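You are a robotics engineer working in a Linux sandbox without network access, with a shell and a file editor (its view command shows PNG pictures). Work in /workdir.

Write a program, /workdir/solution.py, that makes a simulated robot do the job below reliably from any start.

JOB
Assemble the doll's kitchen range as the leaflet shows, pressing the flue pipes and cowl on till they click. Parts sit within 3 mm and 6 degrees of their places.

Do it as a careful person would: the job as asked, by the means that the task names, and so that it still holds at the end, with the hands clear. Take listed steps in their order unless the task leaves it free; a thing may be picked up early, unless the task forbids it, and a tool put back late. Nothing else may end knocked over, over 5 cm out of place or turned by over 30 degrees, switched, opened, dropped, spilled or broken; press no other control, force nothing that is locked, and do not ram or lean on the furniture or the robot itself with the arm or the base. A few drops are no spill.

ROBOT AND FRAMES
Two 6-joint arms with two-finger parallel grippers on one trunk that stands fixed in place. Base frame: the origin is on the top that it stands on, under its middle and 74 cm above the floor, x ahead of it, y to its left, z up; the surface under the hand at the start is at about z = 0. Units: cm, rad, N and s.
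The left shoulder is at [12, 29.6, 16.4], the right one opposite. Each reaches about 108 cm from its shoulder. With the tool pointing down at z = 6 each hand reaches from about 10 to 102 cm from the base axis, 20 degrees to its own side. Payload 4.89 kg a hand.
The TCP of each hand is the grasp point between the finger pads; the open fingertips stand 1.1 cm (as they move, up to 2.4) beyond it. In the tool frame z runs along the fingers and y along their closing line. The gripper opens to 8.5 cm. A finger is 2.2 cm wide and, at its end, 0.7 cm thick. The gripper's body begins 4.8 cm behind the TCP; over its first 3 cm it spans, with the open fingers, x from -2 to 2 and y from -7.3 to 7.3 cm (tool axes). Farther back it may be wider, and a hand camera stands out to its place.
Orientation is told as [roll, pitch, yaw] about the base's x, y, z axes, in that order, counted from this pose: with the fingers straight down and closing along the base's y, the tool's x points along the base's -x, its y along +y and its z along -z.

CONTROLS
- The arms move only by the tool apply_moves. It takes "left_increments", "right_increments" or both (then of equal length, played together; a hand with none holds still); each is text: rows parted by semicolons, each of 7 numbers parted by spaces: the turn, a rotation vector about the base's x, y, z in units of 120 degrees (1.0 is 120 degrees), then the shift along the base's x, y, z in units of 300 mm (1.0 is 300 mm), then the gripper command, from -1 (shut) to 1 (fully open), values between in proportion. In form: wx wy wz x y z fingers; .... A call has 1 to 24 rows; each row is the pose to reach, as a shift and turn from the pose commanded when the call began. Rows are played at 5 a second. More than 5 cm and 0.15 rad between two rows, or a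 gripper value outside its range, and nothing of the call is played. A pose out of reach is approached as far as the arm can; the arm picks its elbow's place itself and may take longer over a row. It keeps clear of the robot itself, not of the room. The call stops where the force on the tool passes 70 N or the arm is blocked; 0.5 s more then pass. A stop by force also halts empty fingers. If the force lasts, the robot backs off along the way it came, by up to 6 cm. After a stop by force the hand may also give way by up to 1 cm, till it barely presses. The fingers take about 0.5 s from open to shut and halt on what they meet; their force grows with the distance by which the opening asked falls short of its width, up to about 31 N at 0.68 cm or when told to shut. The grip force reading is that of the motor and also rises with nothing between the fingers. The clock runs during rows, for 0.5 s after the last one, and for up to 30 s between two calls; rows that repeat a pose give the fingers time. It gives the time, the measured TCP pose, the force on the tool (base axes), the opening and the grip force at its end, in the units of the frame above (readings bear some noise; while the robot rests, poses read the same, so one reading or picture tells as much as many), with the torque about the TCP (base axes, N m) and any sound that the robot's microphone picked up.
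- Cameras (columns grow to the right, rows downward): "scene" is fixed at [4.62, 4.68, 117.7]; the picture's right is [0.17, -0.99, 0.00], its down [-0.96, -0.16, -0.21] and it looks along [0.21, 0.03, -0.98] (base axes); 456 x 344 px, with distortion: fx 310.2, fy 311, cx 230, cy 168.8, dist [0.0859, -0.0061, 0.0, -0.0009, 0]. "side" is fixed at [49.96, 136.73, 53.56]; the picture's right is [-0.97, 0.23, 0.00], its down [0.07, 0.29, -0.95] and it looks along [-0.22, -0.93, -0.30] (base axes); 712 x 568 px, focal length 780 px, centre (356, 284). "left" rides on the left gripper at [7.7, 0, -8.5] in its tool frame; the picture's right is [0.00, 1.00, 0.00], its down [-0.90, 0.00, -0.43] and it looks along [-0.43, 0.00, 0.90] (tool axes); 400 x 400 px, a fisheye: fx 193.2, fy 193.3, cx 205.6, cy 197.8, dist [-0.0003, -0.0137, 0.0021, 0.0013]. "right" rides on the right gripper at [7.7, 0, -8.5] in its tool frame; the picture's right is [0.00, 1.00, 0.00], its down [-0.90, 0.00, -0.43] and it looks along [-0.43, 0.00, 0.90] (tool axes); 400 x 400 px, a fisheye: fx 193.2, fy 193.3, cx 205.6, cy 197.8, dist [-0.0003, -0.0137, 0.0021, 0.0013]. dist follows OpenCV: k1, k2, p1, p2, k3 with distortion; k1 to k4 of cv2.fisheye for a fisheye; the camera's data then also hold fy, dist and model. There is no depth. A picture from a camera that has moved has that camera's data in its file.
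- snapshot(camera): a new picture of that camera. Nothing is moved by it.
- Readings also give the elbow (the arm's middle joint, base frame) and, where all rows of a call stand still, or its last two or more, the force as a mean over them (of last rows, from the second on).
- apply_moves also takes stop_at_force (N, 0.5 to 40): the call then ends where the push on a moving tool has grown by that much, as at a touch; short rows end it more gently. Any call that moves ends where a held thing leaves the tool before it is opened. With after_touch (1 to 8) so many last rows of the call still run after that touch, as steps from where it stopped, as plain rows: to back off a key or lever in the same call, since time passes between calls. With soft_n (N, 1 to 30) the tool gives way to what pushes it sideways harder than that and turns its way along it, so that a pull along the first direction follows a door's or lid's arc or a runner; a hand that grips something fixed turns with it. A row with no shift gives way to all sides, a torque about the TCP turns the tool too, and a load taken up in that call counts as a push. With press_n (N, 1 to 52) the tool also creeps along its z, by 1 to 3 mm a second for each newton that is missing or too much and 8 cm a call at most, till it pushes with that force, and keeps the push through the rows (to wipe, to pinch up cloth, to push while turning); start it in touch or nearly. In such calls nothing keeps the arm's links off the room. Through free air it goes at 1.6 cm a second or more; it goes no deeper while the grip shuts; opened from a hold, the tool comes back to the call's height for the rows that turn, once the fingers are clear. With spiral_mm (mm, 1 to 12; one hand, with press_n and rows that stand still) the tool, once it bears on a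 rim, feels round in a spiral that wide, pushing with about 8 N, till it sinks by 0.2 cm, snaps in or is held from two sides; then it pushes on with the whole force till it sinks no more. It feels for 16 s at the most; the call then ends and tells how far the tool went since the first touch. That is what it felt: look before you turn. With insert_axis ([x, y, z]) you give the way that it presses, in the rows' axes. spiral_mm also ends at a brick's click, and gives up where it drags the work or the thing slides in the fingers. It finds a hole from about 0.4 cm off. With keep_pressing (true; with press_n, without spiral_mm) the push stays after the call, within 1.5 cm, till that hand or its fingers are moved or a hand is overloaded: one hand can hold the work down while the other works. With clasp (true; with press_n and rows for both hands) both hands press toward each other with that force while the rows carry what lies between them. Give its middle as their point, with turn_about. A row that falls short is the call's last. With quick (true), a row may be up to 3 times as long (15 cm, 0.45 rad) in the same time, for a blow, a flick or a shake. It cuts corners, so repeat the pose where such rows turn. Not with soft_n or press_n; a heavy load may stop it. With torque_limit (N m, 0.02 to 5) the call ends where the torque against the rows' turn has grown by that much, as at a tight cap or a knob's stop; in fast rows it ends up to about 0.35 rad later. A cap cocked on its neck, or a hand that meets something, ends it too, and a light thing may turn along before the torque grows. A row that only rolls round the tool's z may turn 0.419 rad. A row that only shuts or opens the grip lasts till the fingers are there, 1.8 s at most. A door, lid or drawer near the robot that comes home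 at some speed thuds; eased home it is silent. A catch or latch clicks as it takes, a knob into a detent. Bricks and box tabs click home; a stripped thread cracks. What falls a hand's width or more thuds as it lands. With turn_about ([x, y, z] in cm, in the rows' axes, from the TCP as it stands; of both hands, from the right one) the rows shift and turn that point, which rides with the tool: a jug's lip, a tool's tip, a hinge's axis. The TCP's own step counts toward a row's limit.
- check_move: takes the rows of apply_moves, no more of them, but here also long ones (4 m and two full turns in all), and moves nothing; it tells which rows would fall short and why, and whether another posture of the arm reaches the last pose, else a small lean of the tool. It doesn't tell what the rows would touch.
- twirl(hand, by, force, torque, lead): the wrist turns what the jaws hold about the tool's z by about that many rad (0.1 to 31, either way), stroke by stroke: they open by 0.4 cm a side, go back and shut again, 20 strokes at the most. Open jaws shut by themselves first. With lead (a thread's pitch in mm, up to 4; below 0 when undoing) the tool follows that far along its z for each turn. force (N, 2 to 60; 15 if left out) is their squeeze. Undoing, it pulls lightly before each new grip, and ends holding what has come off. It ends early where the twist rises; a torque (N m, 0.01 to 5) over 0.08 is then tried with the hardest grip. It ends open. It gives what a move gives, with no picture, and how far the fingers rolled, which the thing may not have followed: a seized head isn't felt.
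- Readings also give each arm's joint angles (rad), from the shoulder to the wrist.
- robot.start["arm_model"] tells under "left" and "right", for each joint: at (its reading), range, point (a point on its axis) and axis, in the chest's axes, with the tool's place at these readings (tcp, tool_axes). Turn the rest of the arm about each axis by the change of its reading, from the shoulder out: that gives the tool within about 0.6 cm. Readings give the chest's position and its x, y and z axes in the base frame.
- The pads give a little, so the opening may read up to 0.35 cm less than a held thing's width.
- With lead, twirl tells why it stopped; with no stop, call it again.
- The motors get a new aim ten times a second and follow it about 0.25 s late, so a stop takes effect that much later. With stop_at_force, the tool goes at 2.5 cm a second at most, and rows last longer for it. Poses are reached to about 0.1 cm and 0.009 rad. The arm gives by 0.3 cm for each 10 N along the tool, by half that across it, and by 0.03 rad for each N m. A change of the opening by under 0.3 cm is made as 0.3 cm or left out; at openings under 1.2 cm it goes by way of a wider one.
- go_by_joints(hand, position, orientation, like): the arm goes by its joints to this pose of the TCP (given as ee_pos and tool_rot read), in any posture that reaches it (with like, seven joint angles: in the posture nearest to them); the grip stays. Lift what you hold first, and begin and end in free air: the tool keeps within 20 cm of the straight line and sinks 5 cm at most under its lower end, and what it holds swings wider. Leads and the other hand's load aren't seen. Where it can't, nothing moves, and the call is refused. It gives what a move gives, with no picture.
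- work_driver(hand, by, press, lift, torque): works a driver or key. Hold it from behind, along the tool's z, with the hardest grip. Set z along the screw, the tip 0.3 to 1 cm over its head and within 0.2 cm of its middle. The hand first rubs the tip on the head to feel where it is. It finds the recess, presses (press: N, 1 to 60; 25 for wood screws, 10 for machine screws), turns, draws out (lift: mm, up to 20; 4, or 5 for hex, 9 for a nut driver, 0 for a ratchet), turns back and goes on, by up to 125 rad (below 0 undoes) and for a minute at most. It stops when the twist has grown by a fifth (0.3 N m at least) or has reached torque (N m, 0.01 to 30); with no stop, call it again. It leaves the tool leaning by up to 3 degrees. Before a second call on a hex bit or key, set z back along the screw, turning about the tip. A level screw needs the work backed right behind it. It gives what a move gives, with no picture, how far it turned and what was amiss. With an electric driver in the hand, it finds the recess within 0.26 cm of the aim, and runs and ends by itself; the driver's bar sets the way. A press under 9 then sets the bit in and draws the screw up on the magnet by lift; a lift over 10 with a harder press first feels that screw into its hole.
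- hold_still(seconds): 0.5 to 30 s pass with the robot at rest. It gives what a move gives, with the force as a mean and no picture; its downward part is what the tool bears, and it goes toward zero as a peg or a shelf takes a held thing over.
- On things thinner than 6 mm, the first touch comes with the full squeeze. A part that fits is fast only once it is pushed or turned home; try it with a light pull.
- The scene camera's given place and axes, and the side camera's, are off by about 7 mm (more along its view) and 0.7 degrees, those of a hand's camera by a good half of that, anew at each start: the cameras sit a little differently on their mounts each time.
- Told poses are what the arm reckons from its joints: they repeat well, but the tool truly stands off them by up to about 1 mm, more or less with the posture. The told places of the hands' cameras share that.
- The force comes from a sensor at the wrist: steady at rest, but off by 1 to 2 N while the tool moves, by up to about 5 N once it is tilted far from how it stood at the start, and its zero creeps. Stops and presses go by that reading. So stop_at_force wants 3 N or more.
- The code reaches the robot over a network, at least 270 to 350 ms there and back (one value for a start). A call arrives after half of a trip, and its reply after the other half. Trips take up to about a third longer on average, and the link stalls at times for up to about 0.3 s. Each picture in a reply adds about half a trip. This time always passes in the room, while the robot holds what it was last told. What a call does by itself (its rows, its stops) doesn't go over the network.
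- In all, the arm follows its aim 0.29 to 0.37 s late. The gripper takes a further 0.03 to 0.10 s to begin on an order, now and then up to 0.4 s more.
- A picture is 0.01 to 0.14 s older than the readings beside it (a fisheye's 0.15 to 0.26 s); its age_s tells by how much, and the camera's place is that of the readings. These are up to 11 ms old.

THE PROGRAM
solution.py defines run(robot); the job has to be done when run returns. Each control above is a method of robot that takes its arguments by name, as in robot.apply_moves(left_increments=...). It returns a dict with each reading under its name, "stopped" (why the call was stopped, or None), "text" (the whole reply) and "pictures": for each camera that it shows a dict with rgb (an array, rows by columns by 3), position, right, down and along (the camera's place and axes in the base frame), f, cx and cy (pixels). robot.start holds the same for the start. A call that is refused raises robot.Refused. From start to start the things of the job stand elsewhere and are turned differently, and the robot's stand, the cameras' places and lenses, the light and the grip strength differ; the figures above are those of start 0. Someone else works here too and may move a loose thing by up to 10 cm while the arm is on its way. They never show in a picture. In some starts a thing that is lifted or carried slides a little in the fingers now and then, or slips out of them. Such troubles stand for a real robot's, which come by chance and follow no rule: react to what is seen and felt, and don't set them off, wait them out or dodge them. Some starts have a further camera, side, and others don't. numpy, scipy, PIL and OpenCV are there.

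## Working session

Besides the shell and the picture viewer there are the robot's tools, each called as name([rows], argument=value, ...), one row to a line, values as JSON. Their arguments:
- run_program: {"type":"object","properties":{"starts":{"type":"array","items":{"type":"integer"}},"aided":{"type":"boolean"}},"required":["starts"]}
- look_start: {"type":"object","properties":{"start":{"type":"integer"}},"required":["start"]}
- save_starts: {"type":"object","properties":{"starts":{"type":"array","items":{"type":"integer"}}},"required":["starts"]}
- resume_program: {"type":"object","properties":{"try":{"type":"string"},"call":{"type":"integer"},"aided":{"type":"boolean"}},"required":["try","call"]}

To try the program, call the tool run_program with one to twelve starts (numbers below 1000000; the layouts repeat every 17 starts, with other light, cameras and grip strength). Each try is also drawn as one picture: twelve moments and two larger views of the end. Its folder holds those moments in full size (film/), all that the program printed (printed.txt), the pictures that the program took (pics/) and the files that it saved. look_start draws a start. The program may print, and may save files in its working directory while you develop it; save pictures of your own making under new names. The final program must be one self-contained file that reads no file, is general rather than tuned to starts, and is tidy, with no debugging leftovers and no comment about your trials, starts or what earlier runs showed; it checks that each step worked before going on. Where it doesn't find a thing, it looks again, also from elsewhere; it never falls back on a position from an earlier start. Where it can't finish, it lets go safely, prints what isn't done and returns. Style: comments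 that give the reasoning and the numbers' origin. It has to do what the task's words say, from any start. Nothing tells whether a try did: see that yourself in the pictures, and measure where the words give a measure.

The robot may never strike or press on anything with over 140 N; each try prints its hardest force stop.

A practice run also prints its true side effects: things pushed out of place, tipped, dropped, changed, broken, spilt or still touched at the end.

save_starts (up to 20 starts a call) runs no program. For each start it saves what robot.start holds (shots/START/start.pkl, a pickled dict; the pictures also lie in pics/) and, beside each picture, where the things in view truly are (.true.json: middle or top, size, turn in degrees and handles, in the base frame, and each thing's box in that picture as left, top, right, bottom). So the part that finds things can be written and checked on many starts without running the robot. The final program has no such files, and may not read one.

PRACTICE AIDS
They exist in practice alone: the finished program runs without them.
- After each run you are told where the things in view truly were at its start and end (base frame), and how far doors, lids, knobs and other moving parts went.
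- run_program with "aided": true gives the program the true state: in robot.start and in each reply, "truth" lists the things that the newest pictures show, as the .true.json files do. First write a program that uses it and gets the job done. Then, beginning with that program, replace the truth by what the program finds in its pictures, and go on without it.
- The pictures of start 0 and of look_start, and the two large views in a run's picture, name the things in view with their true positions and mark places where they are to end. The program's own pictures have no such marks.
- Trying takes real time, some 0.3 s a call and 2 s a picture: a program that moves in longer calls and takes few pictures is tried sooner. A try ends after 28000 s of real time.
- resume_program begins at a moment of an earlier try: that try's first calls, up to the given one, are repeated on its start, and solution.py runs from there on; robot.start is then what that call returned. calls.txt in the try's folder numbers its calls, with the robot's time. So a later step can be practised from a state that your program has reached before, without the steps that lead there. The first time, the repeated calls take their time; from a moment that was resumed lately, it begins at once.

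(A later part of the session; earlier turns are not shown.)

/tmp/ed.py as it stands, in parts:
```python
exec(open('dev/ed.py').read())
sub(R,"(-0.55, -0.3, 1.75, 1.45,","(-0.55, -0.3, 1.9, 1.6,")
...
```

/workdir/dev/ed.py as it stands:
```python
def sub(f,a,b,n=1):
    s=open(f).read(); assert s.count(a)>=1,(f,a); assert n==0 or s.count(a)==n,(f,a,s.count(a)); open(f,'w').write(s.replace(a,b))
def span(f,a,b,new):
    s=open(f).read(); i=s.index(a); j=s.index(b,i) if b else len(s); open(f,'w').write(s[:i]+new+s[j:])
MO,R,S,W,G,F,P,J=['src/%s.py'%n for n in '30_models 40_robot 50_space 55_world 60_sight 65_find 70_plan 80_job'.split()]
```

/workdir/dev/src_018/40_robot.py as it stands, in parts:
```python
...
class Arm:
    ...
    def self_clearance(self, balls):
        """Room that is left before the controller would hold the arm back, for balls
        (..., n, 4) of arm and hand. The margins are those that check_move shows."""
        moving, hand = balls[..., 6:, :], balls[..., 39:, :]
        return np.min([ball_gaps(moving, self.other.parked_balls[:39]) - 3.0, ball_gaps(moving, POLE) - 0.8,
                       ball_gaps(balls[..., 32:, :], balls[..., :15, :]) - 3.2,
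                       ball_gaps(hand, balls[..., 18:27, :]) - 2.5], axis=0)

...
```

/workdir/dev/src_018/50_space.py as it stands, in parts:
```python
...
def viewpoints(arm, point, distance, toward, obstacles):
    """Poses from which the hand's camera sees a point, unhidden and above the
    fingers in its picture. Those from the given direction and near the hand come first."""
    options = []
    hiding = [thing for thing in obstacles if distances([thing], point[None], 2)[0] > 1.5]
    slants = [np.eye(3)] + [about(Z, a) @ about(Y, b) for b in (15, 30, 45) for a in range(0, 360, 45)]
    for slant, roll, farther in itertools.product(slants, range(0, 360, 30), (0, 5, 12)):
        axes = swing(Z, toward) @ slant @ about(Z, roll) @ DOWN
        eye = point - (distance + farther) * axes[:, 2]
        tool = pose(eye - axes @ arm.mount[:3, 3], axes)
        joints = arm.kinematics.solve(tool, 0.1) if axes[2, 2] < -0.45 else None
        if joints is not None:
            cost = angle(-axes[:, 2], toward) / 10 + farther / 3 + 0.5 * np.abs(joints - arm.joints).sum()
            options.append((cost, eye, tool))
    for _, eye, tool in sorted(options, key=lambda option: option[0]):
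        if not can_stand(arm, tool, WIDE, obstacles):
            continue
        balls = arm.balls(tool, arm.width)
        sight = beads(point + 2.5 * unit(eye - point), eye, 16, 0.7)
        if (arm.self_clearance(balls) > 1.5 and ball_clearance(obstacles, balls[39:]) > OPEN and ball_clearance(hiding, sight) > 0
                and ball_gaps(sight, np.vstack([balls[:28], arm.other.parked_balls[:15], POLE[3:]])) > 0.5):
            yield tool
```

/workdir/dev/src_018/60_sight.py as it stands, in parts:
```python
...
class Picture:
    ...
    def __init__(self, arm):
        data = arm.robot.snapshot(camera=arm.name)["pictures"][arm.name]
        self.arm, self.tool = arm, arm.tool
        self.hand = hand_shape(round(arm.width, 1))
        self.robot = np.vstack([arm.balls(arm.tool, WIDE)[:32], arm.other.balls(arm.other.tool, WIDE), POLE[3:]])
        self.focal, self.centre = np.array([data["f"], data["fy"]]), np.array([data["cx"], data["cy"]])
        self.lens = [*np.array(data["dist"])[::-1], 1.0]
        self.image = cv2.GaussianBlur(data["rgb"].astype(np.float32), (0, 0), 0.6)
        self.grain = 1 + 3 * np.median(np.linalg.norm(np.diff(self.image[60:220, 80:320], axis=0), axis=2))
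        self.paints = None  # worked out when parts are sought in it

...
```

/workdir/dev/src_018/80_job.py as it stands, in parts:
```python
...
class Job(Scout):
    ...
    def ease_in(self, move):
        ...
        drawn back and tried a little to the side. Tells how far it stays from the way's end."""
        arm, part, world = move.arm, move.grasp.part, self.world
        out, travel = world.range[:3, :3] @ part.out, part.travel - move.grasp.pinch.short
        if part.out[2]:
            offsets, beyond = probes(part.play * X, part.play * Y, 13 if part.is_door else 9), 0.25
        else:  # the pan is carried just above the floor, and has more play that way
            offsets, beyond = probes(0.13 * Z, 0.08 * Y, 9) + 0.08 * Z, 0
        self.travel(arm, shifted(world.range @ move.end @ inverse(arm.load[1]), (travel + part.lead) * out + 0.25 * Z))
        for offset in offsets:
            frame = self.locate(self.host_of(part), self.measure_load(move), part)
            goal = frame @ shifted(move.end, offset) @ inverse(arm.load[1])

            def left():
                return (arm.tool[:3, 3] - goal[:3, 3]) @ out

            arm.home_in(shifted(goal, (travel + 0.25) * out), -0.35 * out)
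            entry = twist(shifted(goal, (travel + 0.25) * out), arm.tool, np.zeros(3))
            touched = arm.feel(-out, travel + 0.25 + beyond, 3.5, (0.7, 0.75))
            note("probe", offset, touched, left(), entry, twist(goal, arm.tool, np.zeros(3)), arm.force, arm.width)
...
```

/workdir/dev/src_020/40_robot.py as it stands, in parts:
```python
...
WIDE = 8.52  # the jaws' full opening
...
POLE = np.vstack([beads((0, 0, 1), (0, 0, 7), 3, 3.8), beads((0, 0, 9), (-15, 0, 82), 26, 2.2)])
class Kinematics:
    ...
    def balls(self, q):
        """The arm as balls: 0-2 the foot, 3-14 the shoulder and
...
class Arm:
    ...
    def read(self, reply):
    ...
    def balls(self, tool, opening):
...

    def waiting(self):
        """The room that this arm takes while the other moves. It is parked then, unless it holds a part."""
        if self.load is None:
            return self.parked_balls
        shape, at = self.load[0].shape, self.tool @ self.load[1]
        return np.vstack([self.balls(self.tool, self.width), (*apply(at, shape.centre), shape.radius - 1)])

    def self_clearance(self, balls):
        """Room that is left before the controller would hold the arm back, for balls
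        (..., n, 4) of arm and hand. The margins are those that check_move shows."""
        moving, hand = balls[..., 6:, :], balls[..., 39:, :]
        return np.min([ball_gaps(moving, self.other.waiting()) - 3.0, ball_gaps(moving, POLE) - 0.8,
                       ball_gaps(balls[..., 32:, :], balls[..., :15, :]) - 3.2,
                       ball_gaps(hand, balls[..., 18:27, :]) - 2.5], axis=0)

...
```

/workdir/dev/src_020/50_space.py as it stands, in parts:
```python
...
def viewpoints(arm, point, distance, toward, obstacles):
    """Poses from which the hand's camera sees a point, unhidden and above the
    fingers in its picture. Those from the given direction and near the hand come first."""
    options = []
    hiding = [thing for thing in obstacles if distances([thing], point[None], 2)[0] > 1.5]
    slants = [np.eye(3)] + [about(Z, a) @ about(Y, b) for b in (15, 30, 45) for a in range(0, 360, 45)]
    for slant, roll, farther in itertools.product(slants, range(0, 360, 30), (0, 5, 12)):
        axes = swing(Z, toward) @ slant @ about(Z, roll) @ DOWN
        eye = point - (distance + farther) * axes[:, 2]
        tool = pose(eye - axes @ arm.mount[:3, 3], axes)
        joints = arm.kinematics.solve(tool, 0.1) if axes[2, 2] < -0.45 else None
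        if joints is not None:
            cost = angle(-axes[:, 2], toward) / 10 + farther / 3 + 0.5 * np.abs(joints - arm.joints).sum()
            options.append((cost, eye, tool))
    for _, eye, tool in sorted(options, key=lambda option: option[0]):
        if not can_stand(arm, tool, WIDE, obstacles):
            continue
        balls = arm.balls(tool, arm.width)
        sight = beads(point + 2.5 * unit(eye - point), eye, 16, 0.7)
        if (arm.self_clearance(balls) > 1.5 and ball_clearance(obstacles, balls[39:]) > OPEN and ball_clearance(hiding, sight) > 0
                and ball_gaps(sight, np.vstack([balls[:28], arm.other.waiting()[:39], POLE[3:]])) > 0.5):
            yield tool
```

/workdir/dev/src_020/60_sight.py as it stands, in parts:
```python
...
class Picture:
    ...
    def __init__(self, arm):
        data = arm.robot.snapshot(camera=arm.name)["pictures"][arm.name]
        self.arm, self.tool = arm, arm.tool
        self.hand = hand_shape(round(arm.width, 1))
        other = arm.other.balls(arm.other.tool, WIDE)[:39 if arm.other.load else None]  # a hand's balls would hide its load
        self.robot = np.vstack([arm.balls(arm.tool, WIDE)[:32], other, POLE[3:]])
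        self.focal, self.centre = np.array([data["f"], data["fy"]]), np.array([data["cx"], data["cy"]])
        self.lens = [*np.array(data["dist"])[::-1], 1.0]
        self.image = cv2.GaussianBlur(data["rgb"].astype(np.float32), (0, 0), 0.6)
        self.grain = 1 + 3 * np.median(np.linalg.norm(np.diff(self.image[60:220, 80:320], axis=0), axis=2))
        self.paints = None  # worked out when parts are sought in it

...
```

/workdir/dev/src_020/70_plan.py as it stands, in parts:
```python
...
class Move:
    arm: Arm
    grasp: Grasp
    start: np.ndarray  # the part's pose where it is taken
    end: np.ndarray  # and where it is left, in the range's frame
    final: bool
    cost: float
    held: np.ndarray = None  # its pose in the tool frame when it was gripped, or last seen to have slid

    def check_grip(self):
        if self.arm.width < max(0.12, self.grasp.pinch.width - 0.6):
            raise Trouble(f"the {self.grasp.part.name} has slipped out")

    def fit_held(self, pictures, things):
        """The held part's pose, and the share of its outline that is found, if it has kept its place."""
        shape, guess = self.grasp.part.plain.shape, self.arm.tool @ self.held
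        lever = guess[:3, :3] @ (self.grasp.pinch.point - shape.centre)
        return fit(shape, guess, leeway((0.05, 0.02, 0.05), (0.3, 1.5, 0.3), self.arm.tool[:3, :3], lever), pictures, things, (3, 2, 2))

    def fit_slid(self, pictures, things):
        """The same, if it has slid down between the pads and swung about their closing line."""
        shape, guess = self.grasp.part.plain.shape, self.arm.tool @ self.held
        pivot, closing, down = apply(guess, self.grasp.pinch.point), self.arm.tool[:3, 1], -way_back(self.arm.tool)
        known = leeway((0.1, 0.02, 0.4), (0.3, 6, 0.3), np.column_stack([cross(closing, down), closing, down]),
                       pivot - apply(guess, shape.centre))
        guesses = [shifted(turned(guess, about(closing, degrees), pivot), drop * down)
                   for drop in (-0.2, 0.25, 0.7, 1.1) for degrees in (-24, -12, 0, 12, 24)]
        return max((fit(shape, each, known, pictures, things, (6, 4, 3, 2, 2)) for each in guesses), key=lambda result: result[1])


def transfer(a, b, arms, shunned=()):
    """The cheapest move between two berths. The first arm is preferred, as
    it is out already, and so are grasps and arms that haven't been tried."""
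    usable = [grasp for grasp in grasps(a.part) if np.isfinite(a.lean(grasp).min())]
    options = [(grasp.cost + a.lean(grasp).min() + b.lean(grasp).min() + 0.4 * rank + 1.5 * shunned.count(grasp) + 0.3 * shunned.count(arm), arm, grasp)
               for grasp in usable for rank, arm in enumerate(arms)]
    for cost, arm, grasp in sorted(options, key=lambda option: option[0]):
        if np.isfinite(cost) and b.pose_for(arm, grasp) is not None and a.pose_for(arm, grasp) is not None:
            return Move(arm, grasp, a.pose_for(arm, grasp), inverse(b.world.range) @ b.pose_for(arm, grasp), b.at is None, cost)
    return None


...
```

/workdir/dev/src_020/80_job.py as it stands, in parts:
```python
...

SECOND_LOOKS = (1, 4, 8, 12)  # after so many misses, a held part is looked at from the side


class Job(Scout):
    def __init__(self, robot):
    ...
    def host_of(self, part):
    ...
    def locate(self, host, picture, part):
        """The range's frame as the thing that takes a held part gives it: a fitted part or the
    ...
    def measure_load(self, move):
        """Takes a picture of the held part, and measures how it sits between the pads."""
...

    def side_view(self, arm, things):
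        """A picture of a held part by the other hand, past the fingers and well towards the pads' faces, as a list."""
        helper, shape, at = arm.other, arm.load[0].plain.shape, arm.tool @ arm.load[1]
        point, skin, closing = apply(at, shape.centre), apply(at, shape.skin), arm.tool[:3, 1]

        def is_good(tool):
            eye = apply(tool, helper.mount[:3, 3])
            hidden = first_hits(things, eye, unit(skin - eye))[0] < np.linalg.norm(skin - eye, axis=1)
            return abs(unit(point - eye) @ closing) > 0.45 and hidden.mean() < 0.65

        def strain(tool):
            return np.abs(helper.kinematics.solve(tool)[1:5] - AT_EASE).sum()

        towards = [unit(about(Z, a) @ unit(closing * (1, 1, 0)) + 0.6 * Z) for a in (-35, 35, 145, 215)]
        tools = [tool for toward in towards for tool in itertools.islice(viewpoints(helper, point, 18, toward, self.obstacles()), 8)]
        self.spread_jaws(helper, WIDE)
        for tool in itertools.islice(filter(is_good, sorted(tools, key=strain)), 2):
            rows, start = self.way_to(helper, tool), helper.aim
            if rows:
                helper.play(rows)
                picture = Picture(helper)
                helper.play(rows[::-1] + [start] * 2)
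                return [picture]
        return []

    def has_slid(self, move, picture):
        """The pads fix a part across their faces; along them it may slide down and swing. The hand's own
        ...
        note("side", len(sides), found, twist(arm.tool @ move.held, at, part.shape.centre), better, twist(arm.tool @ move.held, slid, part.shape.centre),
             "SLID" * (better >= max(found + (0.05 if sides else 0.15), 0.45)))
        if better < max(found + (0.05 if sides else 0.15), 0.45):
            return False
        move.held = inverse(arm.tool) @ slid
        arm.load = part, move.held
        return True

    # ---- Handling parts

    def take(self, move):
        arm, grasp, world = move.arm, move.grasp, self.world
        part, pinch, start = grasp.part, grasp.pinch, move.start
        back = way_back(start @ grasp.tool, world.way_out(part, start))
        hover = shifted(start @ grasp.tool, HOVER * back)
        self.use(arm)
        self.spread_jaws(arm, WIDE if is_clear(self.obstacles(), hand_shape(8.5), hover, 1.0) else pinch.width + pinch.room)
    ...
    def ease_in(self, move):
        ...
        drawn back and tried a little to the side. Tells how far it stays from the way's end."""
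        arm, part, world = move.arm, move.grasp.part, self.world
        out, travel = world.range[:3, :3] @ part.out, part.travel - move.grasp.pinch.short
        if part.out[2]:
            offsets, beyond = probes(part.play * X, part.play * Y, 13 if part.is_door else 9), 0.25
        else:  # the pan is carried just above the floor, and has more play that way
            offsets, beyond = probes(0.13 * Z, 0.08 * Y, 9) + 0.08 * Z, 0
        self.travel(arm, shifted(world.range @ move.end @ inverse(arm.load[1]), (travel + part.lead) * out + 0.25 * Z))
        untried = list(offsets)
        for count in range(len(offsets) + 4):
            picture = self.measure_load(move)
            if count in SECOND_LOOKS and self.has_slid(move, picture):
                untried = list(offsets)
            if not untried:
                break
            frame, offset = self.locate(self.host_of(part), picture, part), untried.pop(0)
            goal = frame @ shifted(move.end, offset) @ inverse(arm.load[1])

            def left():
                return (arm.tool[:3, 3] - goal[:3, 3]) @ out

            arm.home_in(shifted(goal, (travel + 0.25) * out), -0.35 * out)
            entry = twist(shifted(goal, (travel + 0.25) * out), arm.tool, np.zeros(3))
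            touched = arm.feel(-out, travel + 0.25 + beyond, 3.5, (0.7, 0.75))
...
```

```bash
cd /workdir; cat > /tmp/e.py <<'EOF'
exec(open('dev/ed.py').read())
span(J,'    def side_view(self','    # ---- Handling parts','')
sub(J,'''SECOND_LOOKS = (1, 4, 8, 12)  # after so many misses, a held part is looked at from the side


''','')
sub(J,'''        untried = list(offsets)
        for count in range(len(offsets) + 4):
            picture = self.measure_load(move)
            if count in SECOND_LOOKS and self.has_slid(move, picture):
                untried = list(offsets)
            if not untried:
                break
            frame, offset = self.locate(self.host_of(part), picture, part), untried.pop(0)
''','''        for offset in offsets:
            frame = self.locate(self.host_of(part), self.measure_load(move), part)
''')
span(P,'    def fit_slid(self','def transfer(','\n')
sub(P,"  # its pose in the tool frame when it was gripped, or last seen to have slid","  # its pose in the tool frame when it was gripped")
span(R,'    def waiting(self):','    def self_clearance','')
sub(R,'self.other.waiting()','self.other.parked_balls')
sub(S,'arm.other.waiting()[:39]','arm.other.parked_balls')
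sub(G,'''        other = arm.other.balls(arm.other.tool, WIDE)[:39 if arm.other.load else None]  # a hand's balls would hide its load
        self.robot = np.vstack([arm.balls(arm.tool, WIDE)[:32], other, POLE[3:]])
''','''        self.robot = np.vstack([arm.balls(arm.tool, WIDE)[:32], arm.other.balls(arm.other.tool, WIDE), POLE[3:]])
''')
EOF
python3 /tmp/e.py; grep -n "waiting\|AT_EASE\|other.load" src/*.py; sed -n '/def fit_held/,/^def transfer/p' src/70_plan.py; diff dev/src_018/60_sight.py src/60_sight.py; diff dev/src_018/80_job.py src/80_job.py | head -120
```

```text
src/50_space.py:8:AT_EASE = np.array([0.1, 1.7, 1.8, np.pi / 2])  # the four middle joints of an arm that is drawn in and points down
src/50_space.py:128:        aim[1:5] += random.uniform() * (AT_EASE - aim[1:5])
    def fit_held(self, pictures, things):
        """The held part's pose, and the share of its outline that is found, if it has kept its place."""
        shape, guess = self.grasp.part.plain.shape, self.arm.tool @ self.held
        lever = guess[:3, :3] @ (self.grasp.pinch.point - shape.centre)
        return fit(shape, guess, leeway((0.05, 0.02, 0.05), (0.3, 1.5, 0.3), self.arm.tool[:3, :3], lever), pictures, things, (3, 2, 2))


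def transfer(a, b, arms, shunned=()):
32c32
<         return self.world.things() + [(STANDING_DOOR, self.world.range)] * ("oven door" not in self.world.met)
---
>         return self.world.things() + [(STANDING_DOOR, self.world.board)] * ("oven door" not in self.world.met)
44c44,45
<     def travel(self, arm, target):
---
>     def way_to(self, arm, target):
>         """Rises, and gives the rows from there to a pose, or None."""
46c47,50
<         rows = next(filter(arm.can_play, ways_to(arm, target, self.obstacles())), None)
---
>         return next(filter(arm.can_play, ways_to(arm, target, self.obstacles())), None)
> 
>     def travel(self, arm, target):
>         rows = self.way_to(arm, target)
79,80c83
<                 self.rise(arm)
<                 rows = next(filter(arm.can_play, ways_to(arm, tool, self.obstacles())), None)
---
>                 rows = self.way_to(arm, tool)
98a102
>         world.board = world.range
100a105
>         world = self.world = World()
103,104c108,109
<         self.world.range = find_range(pictures, self.world)
<         if self.world.range is None:
---
>         at = find_range(pictures)
>         if at is None:
106,107c111,112
<             self.world.range = find_range(pictures, self.world)
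<         if self.world.range is None:
---
>             at = find_range(pictures)
>         if at is None:
108a114
>         world.board = world.range = at
111c117
<         identify(self.parts, pictures + self.scan(right), self.world)
---
>         identify(self.parts, pictures + self.scan(right), world)
113,120c119,133
<     def refit_range(self, pictures, load=()):
<         """The range's pose in these pictures: the board can slide, and the arm's error changes with its posture."""
<         world = self.world
<         things = [(part.shape, world.range @ at) for part, at in world.fitted.items()] + list(load)
<         at, found = fit(RANGE, world.range, leeway((0.12, 0.12, 0.05), (0.1, 0.1, 0.4)), pictures, things)
<         if found < 0.55:
<             wide = fit(RANGE, world.range, leeway((1, 1, 0.05), (0.1, 0.1, 3)), pictures, things, (14, 10, 8, 6, 4, 3, 2, 2))
<             at, found = wide if wide[1] > found + 0.1 else (at, found)
---
>     def see_range(self, pictures, guess, others, roughly=False):
>         """The range's pose in these pictures, and the share of its outline that is found."""
>         things = [(part.shape, guess @ at) for part, at in self.world.fitted.items()] + others
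>         if roughly:
>             return fit(RANGE, guess, leeway((1, 1, 0.05), (0.1, 0.1, 3)), pictures, things, (14, 10, 8, 6, 4, 3, 2, 2))
>         return fit(RANGE, guess, leeway((0.12, 0.12, 0.05), (0.1, 0.1, 0.4)), pictures, things)
> 
>     def refit_range(self, pictures, others):
>         """The range's pose anew: it may have been moved, and the arm's error changes with its posture."""
>         world, before = self.world, self.world.range
>         at, found = self.see_range(pictures, before, others)
>         for guess in (before, find_range(pictures)) if pictures and found < 0.55 else ():
>             if guess is not None:
>                 wide = self.see_range(pictures, guess, others, roughly=True)
>                 at, found = wide if wide[1] > found + 0.1 else (at, found)
123c136
<             return world.range
---
>             return before
124a138,139
>         if gap(at, before)[0] > 1.5:
>             raise Trouble("the range has been moved")
139c154
<             score -= 0.15  # edges alone agree more easily than edges and paints
---
>             score -= EDGES_ALONE
178c193
<             raise Trouble(f"the {part.name} was not found")
---
>             raise Stuck(f"the {part.name} was not found")
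208,210c223,224
<         guess, shape = frame @ pose(world.fitted[host][:3, 3]), host.plain.shape
<         if host.name == "hob":  # the others are round
<             guess = frame @ world.fitted[host]
---
>         shape, seated = host.plain.shape, world.fitted[host]
>         guess = frame @ (pose(seated[:3, 3]) if host.plain.order == ROUND else seated)
216,231c230,235
<         """The pads fix a part across their faces; along them it may have slid or swung. One picture
<         hardly shows a shift along the view, so that is believed only where the part fits much better."""
<         arm, part, pinch = move.arm, move.grasp.part, move.grasp.pinch
<         if arm.width < max(0.12, pinch.width - 0.6):
<             raise Trouble("the part has slipped out")
<         picture, shape, guess, axes = Picture(arm), part.plain.shape, arm.tool @ move.held, arm.tool[:3, :3]
<         pivot, down = apply(guess, pinch.point), -way_back(arm.tool)
<         lever = pivot - apply(guess, shape.centre)
<         at, found = fit(shape, guess, leeway((0.05, 0.02, 0.05), (0.3, 1.5, 0.3), axes, lever), [picture], [], (3, 2, 2))
<         falling = leeway((0.06, 0.02, 0.4), (0.3, 6, 0.3), np.column_stack([cross(axes[:, 1], down), axes[:, 1], down]), lever)
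<         slides = [(0, 0), (0.35, 0)] + list(itertools.product((-0.3, 0.3, 0.7, 1.1), (-24, -12, 0, 12, 24)) if found < 0.55 else ())
<         slid, better = max((fit(shape, shifted(turned(guess, about(axes[:, 1], degrees), pivot), drop * down), falling,
<                                 [picture], [], (6, 4, 3, 2, 2)) for drop, degrees in slides), key=lambda result: result[1])
<         note("load", found, twist(guess, at, shape.centre), better, twist(guess, slid, shape.centre), "SLID" * (better > max(found + 0.15, 0.45)))
<         if better > max(found + 0.15, 0.45):
<             at, move.held = slid, inverse(arm.tool) @ slid
---
>         """Takes a picture of the held part, and measures how it sits between the pads."""
>         arm, part = move.arm, move.grasp.part
>         move.check_grip()
>         picture = Picture(arm)
>         at, found = move.fit_held([picture], [])
>         note("load", found, twist(arm.tool @ move.held, at, part.shape.centre))
239c243
<         part, pinch, start = grasp.part, grasp.pinch, world.range @ move.start
---
>         part, pinch, start = grasp.part, grasp.pinch, move.start
270c274
<         move.start = inverse(world.range) @ world.loose.pop(part)
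```

```bash
cd /workdir; for s in 52 54 58 59 64 74 77 70 51; do echo "== $s"; grep -E "check kettle|TRUTH seat|inspect kettle|move kettle|DONE kettle" runs/020_start$s/log.txt | awk '/move kettle/{f=1} f' | awk '/DONE kettle/{print; exit} {print}' | cut -c1-170; done
```

```text
== 52
1535 p125 c793 move kettle right True (0 0 1.40) 0.00 0.46 0.00
1617 p130 c832    TRUTH seat (0.02 0.13 0.08) yaw -90.00 tilt 0
1621 p131 c835    TRUTH seat (0.02 0.13 0.08) yaw -90.00 tilt 0
1625 p132 c838    TRUTH seat (0.02 0.13 0.08) yaw -90.00 tilt 0
1625 p132 c838 check kettle 0.66 [-0.04 0.09 0.12|-0.0 0.0 1.0] 0.63 [-0.03 0.10 0.21|-0.1 -0.6 -0.0]
1625 p132 c838 DONE kettle 105.10
== 54
1890 p131 c912 move kettle right True (0 0 1.40) 0.00 1.83 0.00
2169 p149 c1048 inspect kettle 0.64 (0.35 1.90)
2173 p150 c1051 inspect kettle 0.65 (0.11 1.89)
2179 p151 c1054 inspect kettle 0.65 (0.02 0.20)
2179 p151 c1054 move kettle right True (0 0 1.40) 0.30 1.07 0.00
2261 p156 c1094    TRUTH seat (-0.05 -0.05 0.08) yaw -90.00 tilt 0
2265 p157 c1097    TRUTH seat (-0.05 -0.05 0.08) yaw -90.00 tilt 0
2269 p158 c1100    TRUTH seat (-0.05 -0.05 0.08) yaw -90.00 tilt 0
2269 p158 c1100 check kettle 0.64 [-0.12 -0.11 0.11|-0.0 0.0 3.0] 0.60 [-0.17 -0.12 0.19|-0.6 0.4 0.0]
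2269 p158 c1100 DONE kettle 395.20
== 58
2615 p188 c1263 move kettle left True (0 0 1.40) 0.00 0.71 0.00
2694 p193 c1303    TRUTH seat (0.02 0.03 0.08) yaw -91.00 tilt 0
2698 p194 c1306    TRUTH seat (0.02 0.03 0.08) yaw -91.00 tilt 0
2703 p195 c1309    TRUTH seat (0.02 0.03 0.08) yaw -91.00 tilt 0
2703 p195 c1309 check kettle 0.55 [-0.12 0.04 0.15|-0.1 0.1 2.0] 0.49 [-0.21 -0.00 0.27|4.3 -7.0 -0.1]
2703 p195 c1309 DONE kettle 102.40
== 59
1931 p141 c992 move kettle right True (0 0 1.40) 0.60 14.06 15.00
2010 p146 c1031    TRUTH seat (0.04 -0.09 0.08) yaw -90.00 tilt 0
2017 p147 c1034    TRUTH seat (0.04 -0.09 0.08) yaw -90.00 tilt 0
2023 p148 c1037    TRUTH seat (0.04 -0.09 0.08) yaw -90.00 tilt 0
2023 p148 c1037 check kettle 0.65 [-0.02 0.03 0.14|0.0 0.1 0.0] 0.56 [-0.04 0.10 0.31|0.9 -1.7 -0.0]
2023 p148 c1037 DONE kettle 107.20
== 64
2006 p147 c1027 move kettle right True (0 0 1.40) 0.00 0.52 0.00
2089 p152 c1066    TRUTH seat (-0.12 0.16 0.08) yaw -97.00 tilt 0
2093 p153 c1069    TRUTH seat (-0.12 0.16 0.08) yaw -97.00 tilt 0
2098 p154 c1072    TRUTH seat (-0.12 0.16 0.08) yaw -97.00 tilt 0
2098 p154 c1072 check kettle 0.71 [-0.09 0.05 0.08|0.0 0.1 -6.0] 0.70 [-0.11 0.05 0.12|0.4 0.4 -0.0]
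2102 p155 c1075 inspect kettle 0.85 (0.07 1.10)
2105 p156 c1078 inspect kettle 0.76 (0.07 2.10)
2109 p157 c1081 inspect kettle 0.75 (0.03 0.87)
2109 p157 c1081 move kettle right True (0 0 1.40) 0.30 2.26 0.00
2187 p162 c1119    TRUTH seat (-0.15 0.16 0.08) yaw -90.00 tilt 0
2191 p163 c1122    TRUTH seat (-0.15 0.16 0.08) yaw -90.00 tilt 0
2196 p164 c1125    TRUTH seat (-0.15 0.16 0.08) yaw -90.00 tilt 0
2196 p164 c1125 check kettle 0.71 [-0.09 0.02 0.09|0.0 0.1 0.0] 0.69 [-0.10 0.02 0.14|0.4 -0.1 -0.0]
2196 p164 c1125 DONE kettle 205.60
== 74
2239 p164 c1126 move kettle right True (0 0 1.40) 0.00 1.07 0.00
2315 p169 c1164    TRUTH seat (-0.08 0.13 0.08) yaw -91.00 tilt 0
2319 p170 c1167    TRUTH seat (-0.08 0.13 0.08) yaw -91.00 tilt 0
2322 p171 c1170    TRUTH seat (-0.08 0.13 0.08) yaw -91.00 tilt 0
2322 p171 c1170 check kettle 0.60 [-0.06 0.06 0.11|0.0 -0.0 1.0] 0.55 [-0.10 0.06 0.16|0.1 -0.3 -0.0]
2322 p171 c1170 DONE kettle 97.90
== 77
2118 p147 c1040 move kettle right True (0 0 1.40) 0.00 1.34 0.00
2209 p153 c1085    TRUTH seat (-0.13 -0.01 0.08) yaw -89.00 tilt 0
2215 p154 c1088    TRUTH seat (-0.13 -0.01 0.08) yaw -89.00 tilt 0
2220 p155 c1091    TRUTH seat (-0.13 -0.01 0.08) yaw -89.00 tilt 0
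2220 p155 c1091 check kettle 0.59 [-0.21 -0.08 0.13|-0.1 0.2 1.0] 0.54 [-0.29 -0.09 0.21|-0.5 1.7 -0.0]
2224 p156 c1094 inspect kettle 0.78 (0.17 2.05)
2228 p157 c1097 inspect kettle 0.57 (0.11 4.82)
2232 p158 c1100 inspect kettle 0.60 (0.03 2.00)
2232 p158 c1100 move kettle right True (0 0 1.40) 0.30 3.53 0.00
2357 p166 c1158    TRUTH seat (0.04 0.08 0.08) yaw -90.00 tilt 0
2363 p167 c1161    TRUTH seat (0.04 0.08 0.08) yaw -90.00 tilt 0
2368 p168 c1164    TRUTH seat (0.04 0.08 0.08) yaw -90.00 tilt 0
2368 p168 c1164 check kettle 0.59 [-0.10 -0.13 0.10|-0.1 0.3 -0.0] 0.53 [-0.17 -0.15 0.19|-0.6 1.4 -0.0]
2368 p168 c1164 DONE kettle 263.80
== 70
2048 p154 c1059 move kettle right True (0 0 1.40) 0.00 0.81 0.00
2131 p159 c1099    TRUTH seat (0.08 0.06 0.08) yaw -82.00 tilt 0
2134 p160 c1102    TRUTH seat (0.08 0.06 0.08) yaw -82.00 tilt 0
2138 p161 c1105    TRUTH seat (0.08 0.06 0.08) yaw -82.00 tilt 0
2138 p161 c1105 check kettle 0.60 [-0.09 0.04 0.10|0.1 0.1 9.0] 0.65 [-0.09 0.03 0.05|3.3 -23.9 -0.3]
2142 p162 c1108 inspect kettle 0.71 (0.18 3.26)
2145 p163 c1111 inspect kettle 0.63 (0.09 3.88)
2149 p164 c1114 inspect kettle 0.66 (0.03 1.72)
2149 p164 c1114 move kettle right True (0 0 1.40) 0.30 3.04 0.00
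2414 p182 c1250 inspect kettle 0.69 (0.16 1.22)
2417 p183 c1253 inspect kettle 0.55 (0.18 5.15)
2421 p184 c1256 inspect kettle 0.60 (0.09 4.13)
2424 p185 c1259 inspect kettle 0.64 (0.03 0.36)
2424 p185 c1259 move kettle left True (0 0 1.40) 0.30 2.91 0.00
2517 p190 c1303    TRUTH seat (-0.14 -0.05 0.18) yaw -88.00 tilt 10
2522 p191 c1306    TRUTH seat (-0.14 -0.05 0.18) yaw -88.00 tilt 10
2525 p192 c1309    TRUTH seat (-0.14 -0.05 0.18) yaw -88.00 tilt 10
2525 p192 c1309 check kettle 0.58 [-0.13 -0.02 0.14|0.4 -0.3 -0.1] 0.58 [-0.14 -0.02 0.47|4.0 -7.2 -0.0]
2525 p192 c1309 DONE kettle 490.40
== 51
1632 p129 c838 move kettle left True (0 0 1.40) 0.00 1.36 0.00
1731 p134 c882    TRUTH seat (0.07 0.14 0.08) yaw -89.00 tilt 0
1736 p135 c885    TRUTH seat (0.07 0.14 0.08) yaw -89.00 tilt 0
1741 p136 c888    TRUTH seat (0.07 0.14 0.08) yaw -89.00 tilt 0
1741 p136 c888 check kettle 0.56 [-0.11 0.03 0.07|-0.1 -0.0 2.0] 0.51 [-0.17 -0.01 0.28|-1.4 -3.0 -0.1]
1741 p136 c888 DONE kettle 124.20
```

```bash
cd /workdir; for s in 64 70; do echo "== $s"; awk '/DONE cover/{f=1} f' runs/020_start$s/log.txt | awk '/check kettle/{print; exit} {print}' | cut -c1-190; done; echo; awk '/DONE cowl/{f=1} f' runs/020_start58/log.txt | awk '/check pot/{print; exit} {print}' | cut -c1-190
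```

```text
== 64
1990 p144 c1016 DONE cover 91.60
1995 p145 c1019 inspect kettle 0.67 (0.27 46.62)
2000 p146 c1022 inspect kettle 0.66 (0.03 1.59)
2006 p147 c1027 inspect kettle 0.64 (0.05 1.33)
2006 p147 c1027 move kettle right True (0 0 1.40) 0.00 0.52 0.00
2014 p148 c1030 hover 0.85 0.71 [0.05 -0.04 0.02|-0.7 -0.2 -0.1]
2026 p148 c1036 down False [0.02 0.01 -0.01|0.2 -0.0 -0.2] (1.20 0.80 0.40)
2028 p148 c1037 shut 3.20 3.15 (1.10 1.10 1.20)
2039 p149 c1043    TRUTH held (-0.04 0.08 0.13) tool (0.08 -0.04 -0.13) tilt 1 0
2039 p149 c1043 load 0.69 [0.00 0.06 0.11|1.7 0.1 0.0]
2061 p150 c1049 side 1 0.71 [0.01 -0.00 0.08|0.0 0.1 0.0] 0.77 [0.01 -0.10 0.04|4.7 0.1 0.0] SLID
2061 p150 c1049 range 0.97 [-0.02 -0.12 -0.03|-0.0 -0.0 -0.0]
2061 p150 c1049 host 0.89 [0.02 0.04 -0.00|-0.0 0.0 -0.3]
2072 p150 c1054 probe (0.00 0.00 0.00) True 0.11 [-0.05 -0.00 0.09|-0.0 0.2 -0.2] [-0.02 0.03 0.11|-0.0 0.2 -0.2] (1.20 0.20 1.00) 3.17
2089 p152 c1066    TRUTH seat (-0.12 0.16 0.08) yaw -97.00 tilt 0
2093 p153 c1069    TRUTH seat (-0.12 0.16 0.08) yaw -97.00 tilt 0
2098 p154 c1072    TRUTH seat (-0.12 0.16 0.08) yaw -97.00 tilt 0
2098 p154 c1072 range 0.79 [0.05 0.07 -0.08|0.0 -0.0 0.1]
2098 p154 c1072 check kettle 0.71 [-0.09 0.05 0.08|0.0 0.1 -6.0] 0.70 [-0.11 0.05 0.12|0.4 0.4 -0.0]
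== 70
2034 p151 c1050 DONE cover 99.70
2040 p152 c1053 inspect kettle 0.65 (0.63 97.77)
2044 p153 c1056 inspect kettle 0.63 (0.07 2.60)
2048 p154 c1059 inspect kettle 0.60 (0.04 1.15)
2048 p154 c1059 move kettle right True (0 0 1.40) 0.00 0.81 0.00
2054 p155 c1062 hover 0.77 0.60 [-0.13 0.10 -0.04|0.6 1.2 -0.2]
2065 p155 c1068 down False [-0.02 0.02 -0.00|0.1 0.1 -0.3] (0.60 0.50 0.30)
2067 p155 c1069 shut 3.19 3.15 (0.20 0.20 0.60)
2083 p156 c1076    TRUTH held (0.07 0.08 0.21) tool (0.08 0.07 -0.21) tilt 1 0
2083 p156 c1076 load 0.66 [0.00 0.02 0.05|-1.6 0.0 0.0]
2104 p157 c1082 side 1 0.71 [-0.00 0.05 0.07|-0.7 -0.0 0.0] 0.77 [0.00 -0.00 0.06|5.0 0.0 -0.0] SLID
2104 p157 c1082 range 0.95 [0.02 -0.04 -0.05|0.0 -0.0 -0.2]
2104 p157 c1082 host 0.79 [0.04 0.01 0.00|-0.0 -0.0 0.0]
2114 p157 c1087 probe (0.00 0.00 0.00) True 0.10 [0.01 0.01 0.04|-0.0 -0.3 0.2] [0.03 0.01 0.10|-0.0 -0.3 0.2] (0.00 0.40 0.80) 3.15
2131 p159 c1099    TRUTH seat (0.08 0.06 0.08) yaw -82.00 tilt 0
2134 p160 c1102    TRUTH seat (0.08 0.06 0.08) yaw -82.00 tilt 0
2138 p161 c1105    TRUTH seat (0.08 0.06 0.08) yaw -82.00 tilt 0
2138 p161 c1105 range 0.77 [0.06 0.07 -0.10|0.0 0.1 0.1]
2138 p161 c1105 check kettle 0.60 [-0.09 0.04 0.10|0.1 0.1 9.0] 0.65 [-0.09 0.03 0.05|3.3 -23.9 -0.3]

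1866 p123 c887 DONE cowl 84.90
1937 p137 c933 search all ()
1950 p138 c936 inspect pot 0.36 (0.66 176.50)
1953 p139 c939 inspect pot 0.37 (0.68 94.44)
1957 p140 c942 inspect pot 0.38 (0.08 8.68)
1961 p141 c945 inspect pot 0.40 (0.36 106.48)
1961 p141 c945 move pot right True (0 0 1.90) 0.30 14.34 15.00
1990 p142 c954 hover 0.59 0.51 [-0.08 0.31 -0.01|1.7 -0.1 0.1]
2002 p142 c960 down False [0.00 0.02 -0.01|-0.4 0.2 0.0] (-0.50 0.60 0.00)
2004 p142 c961 shut 3.08 3.10 (-0.80 0.50 0.00)
2013 p143 c966    TRUTH held (-0.14 -0.06 0.16) tool (0.10 0.02 -0.19) tilt 1 0
2013 p143 c966 load 0.58 [-0.07 -0.03 0.08|0.3 -0.5 0.0]
2036 p144 c972 side 1 0.61 [-0.07 -0.03 0.07|1.6 -2.6 0.0] 0.63 [-0.10 -0.05 0.10|2.6 -4.7 0.0] 
2036 p144 c972 range 0.76 [0.11 0.02 -0.06|0.0 0.1 0.2]
2036 p144 c972 host 0.74 [0.00 0.07 0.00|0.1 0.0 -0.4]
2047 p144 c977 probe (0.00 0.00 0.00) True 0.08 [0.03 0.04 0.00|-0.1 0.1 -0.0] [0.04 0.03 0.08|-0.1 0.1 0.0] (0.40 -0.70 0.60) 3.08
2066 p146 c989    TRUTH seat (0.09 0.09 -0.00) yaw -97.00 tilt 0
2071 p147 c992    TRUTH seat (0.09 0.09 -0.00) yaw -97.00 tilt 0
2076 p148 c995    TRUTH seat (0.09 0.09 -0.00) yaw -97.00 tilt 0
2076 p148 c995 range 0.75 [-0.06 0.03 -0.12|-0.1 0.0 -0.2]
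2076 p148 c995 check pot 0.51 [0.08 0.05 -0.01|0.2 0.4 174.0] 0.51 [0.10 -0.00 -0.14|1.6 3.5 0.0]
```

```bash
cd /workdir; cat dev/seated.py; cat dev/t_spin.py | head -40; cat dev/dims.py | head -60; S=330 ./py dev/show.py 20/52:129,130,131,132:kettle 20/70:189,190,191,192:kettle
```

```text
# crops of a part drawn at its nominal seat (range fitted, xy fitted): seated.py part run/start:idx,...
exec(open('dev/off.py').read())
part=PARTS[sys.argv[1]]; ims=[]
for a in sys.argv[2:]:
    r,idx=a.split(':'); r='%03d_start%s'%(int(r.split('/')[0]),r.split('/')[1]); A=arms()
    ps=[shot(r,int(i),A) for i in idx.split(',')]; J=Job(Fake()); J.world=W=ps[0].W
    fr=J.see_range(ps,W.range,[])[0]; seat=fr@pose(J.seat_of(part))
    at,f=fit(part.plain.shape,seat,leeway((.12,.12,.001),(.01,.01,2)),ps,W.things(part.shape)); at=spun(part,at,ps); print(f)
    ims+=[draw(p,part.shape,at,W.things(part.shape),size=int(os.environ.get('S',400)),pad=6) for p in ps]
sheet(ims,4,'/tmp/a.png')
# yaw of pot and kettle from inspect pictures against the truth
exec(open('dev/off.py').read())
for name in sys.argv[1:]:
  part=PARTS[name]
  for run in [d[14:] for d in sorted(glob.glob('/workdir/runs/012_*'))]:
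    D=load(run); o=[]; grp=[]
    idx=[i for i,d in enumerate(D) if 'inspect' in d['tag'] and name in d['loose'] and np.linalg.norm(apply(inverse(d['tool']@d['mount']),apply(d['loose'][name],part.shape.centre))[:2])<9 and abs(np.linalg.norm((d['tool']@d['mount'])[:3,3]-apply(d['loose'][name],part.shape.centre))-17)<.3]
    for i in idx:
        if grp and grp[-1][-1]==i-1: grp[-1].append(i)
        else: grp.append([i])
    for g in grp[:4]:
        A=arms(); P=[shot(run,i,A,{run:D}) for i in g]; W=P[-1].W; t=P[-1].d['truth'][TRUE[name]]
        if t['tilt']>30: continue
        at,f=settle(part,W.loose[part],P,W); e=[]
        for Q in [[p] for p in P]+[P]:
            a=spun(part,at,Q); span=360/part.order; e.append('%d'%((np.degrees(np.arctan2(a[1,0],a[0,0]))-t['yaw']-90+span/2)%span-span/2))
        o.append('p%d f%.2f %s'%(g[0],f,'/'.join(e)))
    print(name,run[9:],' | '.join(o),flush=True)
# dims.py part: fit model dimensions over many pictures of run 12
exec(open('dev/off.py').read())
from scipy.spatial import cKDTree
def pan(w=1.7,wi=1.4,L=5.1,Li=4.8,h=1.3,fl=.3,pt=.23,pw=1.72,ph=1.78,kz=.87,kl=1.32,kr=1.17,f=.3):
    return Shape([Box((f,Li),(-wi,wi),(0,fl),"black"),Box((-pt,0),(-pw,pw),(0,ph),"cream"),*(Box(xs,(-wi,wi),(0,h),"black") for xs in ((0,f),(Li,L))),
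      *(Box((0,L),(wi*s,w*s),(0,h),"black") for s in (-1,1)),*knob((-pt,0,kz),(kl,kr))])
def hob(a=2.9,b=6.6,top=1.07,px=2.1,pr=.48,ph=.72,pt=.96,ptr=.31,hx=-.71,hy=4.1,hr=1.3,r0=-1.88,r1=2.4,ri=5.5,ro=5.78,rz=.002):
    return Shape([Box((-a,a),(-b,b),(.47,top),"black"),*lathe([(0,pr),(ph,pr),(pt,ptr)],"silver",pose([px,0,top])),*(Box((r0,r1),(ri*s,ro*s),(rz,.47),"black") for s in (-1,1))],
      [Cone((.467,top+.003),(hr,hr),"black",pose([hx,hy*s,0])) for s in (-1,0,1)])
def fire(w=4.26,h=3.78,ky=-1.2,kz=1.89,t=.15,kl=1.,kr=1.): return Shape([Box((-t,t),(-w/2,w/2),(0,h),"cream"),*knob((-t,ky,kz),(kl,kr))])
def oven(w=6.85,h=5.58,ky=-2.35,kz=2.79,t=.15,kl=1.,kr=1.): return fire(w,h,ky,kz,t,kl,kr)
def longp(L=5.2,r0=.82,c0=.72,r=.75,c1=.3,r1=.81,pr=.48,ph=.72,pt=.96,ptr=.31,hr=.52,paint='black'):
    return Shape(lathe([(0,r0),(c0,r0),(c0,r),(L-c1,r),(L-c1,r1),(L,r1)],paint)+lathe([(0,pr),(ph,pr),(pt,ptr)],"silver",pose([0,0,L])),[Cone((-.003,1),(hr,hr),paint)])
def brass(L=2.76,r0=.82,c0=.72,r=.75,c1=.3,r1=.81,pr=.48,ph=.72,pt=.96,ptr=.31,hr=.52): return longp(L,r0,c0,r,c1,r1,pr,ph,pt,ptr,hr,'brass')
def cowl(r=.81,a=1.2,R=1.15,b=1.38,c=2.08,t=.18): return Shape(lathe([(0,r),(a,r),(a,R),(b,R),(c,t)],"black"),[Cone((-.003,1),(.52,.52),"black")])
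def tin(a=1.15,b=2.07,h=1.37,H=1.92,l1=1.,l2=1.5,l3=.64,l4=1.87): return Shape([Box((-l1,l1),(-l2,l2),(h,H),"loaf"),Box((-l3,l3),(-l4,l4),(h,H),"loaf"),Box((-a,a),(-b,b),(0,h),"silver")])
def coal(r=1.62,a=.92,b=1.36,rb=1.3,c=1.7,rc=.72): return Shape(lathe([(0,r),(a,r),(b,rb),(c,rc)],"coal"))
def pot(r=1.1,a=.4,r1=1.4,b=.6,R=1.55,H=2.6,ri=1.35,fl=.7): return Shape(lathe([(0,r),(a,r),(a,r1),(b,R),(H,R)],"copper"),[Cone((fl,H+.003),(ri,ri),"lining")])
def hold(x,y,width,length,slot,g,h): return Shape([Box(xs,ys,(0,h),"wood",pose([x,y,0],about(Z,a))) for a in (0,180) for xs,ys in (((g,width/2),(-length/2,length/2)),((-g,g),(slot/2,length/2)))])
def small(x=4.8,y=23.,width=1.7,length=5.6,slot=4.4,g=.21,h=1.2): return hold(x,y,width,length,slot,g,h)
def big(x=12.3,y=25.,width=1.86,length=8.05,slot=7.,g=.21,h=1.2): return hold(x,y,width,length,slot,g,h)
F={'ash pan':pan,'hob':hob,'fire door':fire,'oven door':oven,'long pipe':longp,'brass pipe':brass,'cowl':cowl,'loaf tin':tin,'coal':coal,'pot':pot,'small':small,'big':big}
import inspect as I
def gather(name,runs,per=8):
    out=[]
    for run in runs:
        got=[]; D=load(run)
        for i,d in enumerate(D):
            if d['range'] is None or 'scan' in d['tag'] or 'calibrate' in d['tag']: continue
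            cam=d['tool']@d['mount']
            if name in ('small','big'): at=d['range']; c=apply(at,F[name]().centre)
            else:
                part=PARTS[name]
                at=d['tool']@d['load'][1] if d['load'] and d['load'][0]==name else d['loose'].get(name) if name in d['loose'] else d['range']@d['fitted'][name] if name in d['fitted'] else None
                if at is None: continue
                c=apply(at,part.shape.centre)
            loc=apply(inverse(cam),c)
            if np.linalg.norm(loc)<21 and angle(loc,Z)<35: got.append((np.linalg.norm(loc),i,at))
        rs=np.random.default_rng(0); rs.shuffle(got)
        A=arms()
        for _,i,at in got[:per]:
            A=arms(); D[i]['rgb']=cv2.imdecode(D[i]['png'],1); p=shot(run,i,A,{run:D}); out.append([p,at])
    return out
def dims(name,runs):
    f=F[name]; names=[k for k,v in I.signature(f).parameters.items() if isinstance(v.default,float)]
    x0=np.array([I.signature(f).parameters[k].default for k in names]); x=x0.copy(); V=gather(name,runs)
    own=[PARTS[name].shape] if name in PARTS else [list(HOLDERS)[name=='big']]
    known=leeway((.15,.15,.08),(2,2,3)) if name in PARTS else leeway(.06,.15)
    for it in range(4):
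        S=f(*x); Sp=[f(*(x+1e-4*e)) for e in np.eye(len(x))]; H=np.eye(len(x))/.15**2; g=H@(x0-x); n=0; fs=[]
        for v in V:
            p,g0=v; things=p.W.things(*own)+([(p.load[0].shape,p.load[1])] if p.load and p.load[0].name!=name else [])
            at,found=fit(S,g0,known,[p],things)
            if found<.5: continue
            n+=1; fs.append(found); P,st,plain=p.outline(S,at,things); m,sure=p.edges_beside(P,st,2); eye=apply(inverse(at),p.eye)
            E=S.edges(eye)[0]; idx=cKDTree(E).query(apply(inverse(at),P))[1]; nor=st/(st**2).sum(1)[:,None]
            Jd=np.array([(((s.edges(eye)[0]-E)[idx]/1e-4@at[:3,:3].T)*nor).sum(1) if len(s.edges(eye)[0])==len(E) else 0*m for s in Sp]).T
            Jp=np.hstack([nor,np.cross(P-apply(at,S.centre),nor)]); w=sure/(3*.3**2)/(1+(m/1.2)**2)**2
            Hpp=Jp.T@(Jp*w[:,None])+known; Hdp=Jd.T@(Jp*w[:,None]); K_=Hdp@np.linalg.inv(Hpp)
            H+=Jd.T@(Jd*w[:,None])-K_@Hdp.T; g+=Jd.T@(w*m)-K_@(Jp.T@(w*m)+known@twist(at,g0,S.centre))
020_start52 129 look<check<settle_in<fit_part ([24.5, -2.4, 11.6], -90.0, 0)
020_start52 130 look<check<settle_in<fit_part ([24.5, -2.4, 11.6], -90.0, 0)
020_start52 131 look<check<settle_in<fit_part ([24.5, -2.4, 11.6], -90.0, 0)
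020_start52 132 look<check<settle_in<fit_part ([24.5, -2.4, 11.6], -90.0, 0)
020_start70 189 look<check<settle_in<fit_part ([24.3, 2.4, 11.7], -88.0, 10)
020_start70 190 look<check<settle_in<fit_part ([24.3, 2.4, 11.7], -88.0, 10)
020_start70 191 look<check<settle_in<fit_part ([24.3, 2.4, 11.7], -88.0, 10)
020_start70 192 look<check<settle_in<fit_part ([24.3, 2.4, 11.7], -88.0, 10)
```

```bash
cd /workdir; S=380 ./py dev/seated.py kettle 20/52:129,130,131,132 20/70:189,190,191,192 20/64:161,162,163,164
```

```text
0.6776224136788748
0.5978610869973399
0.7277936070931069
```

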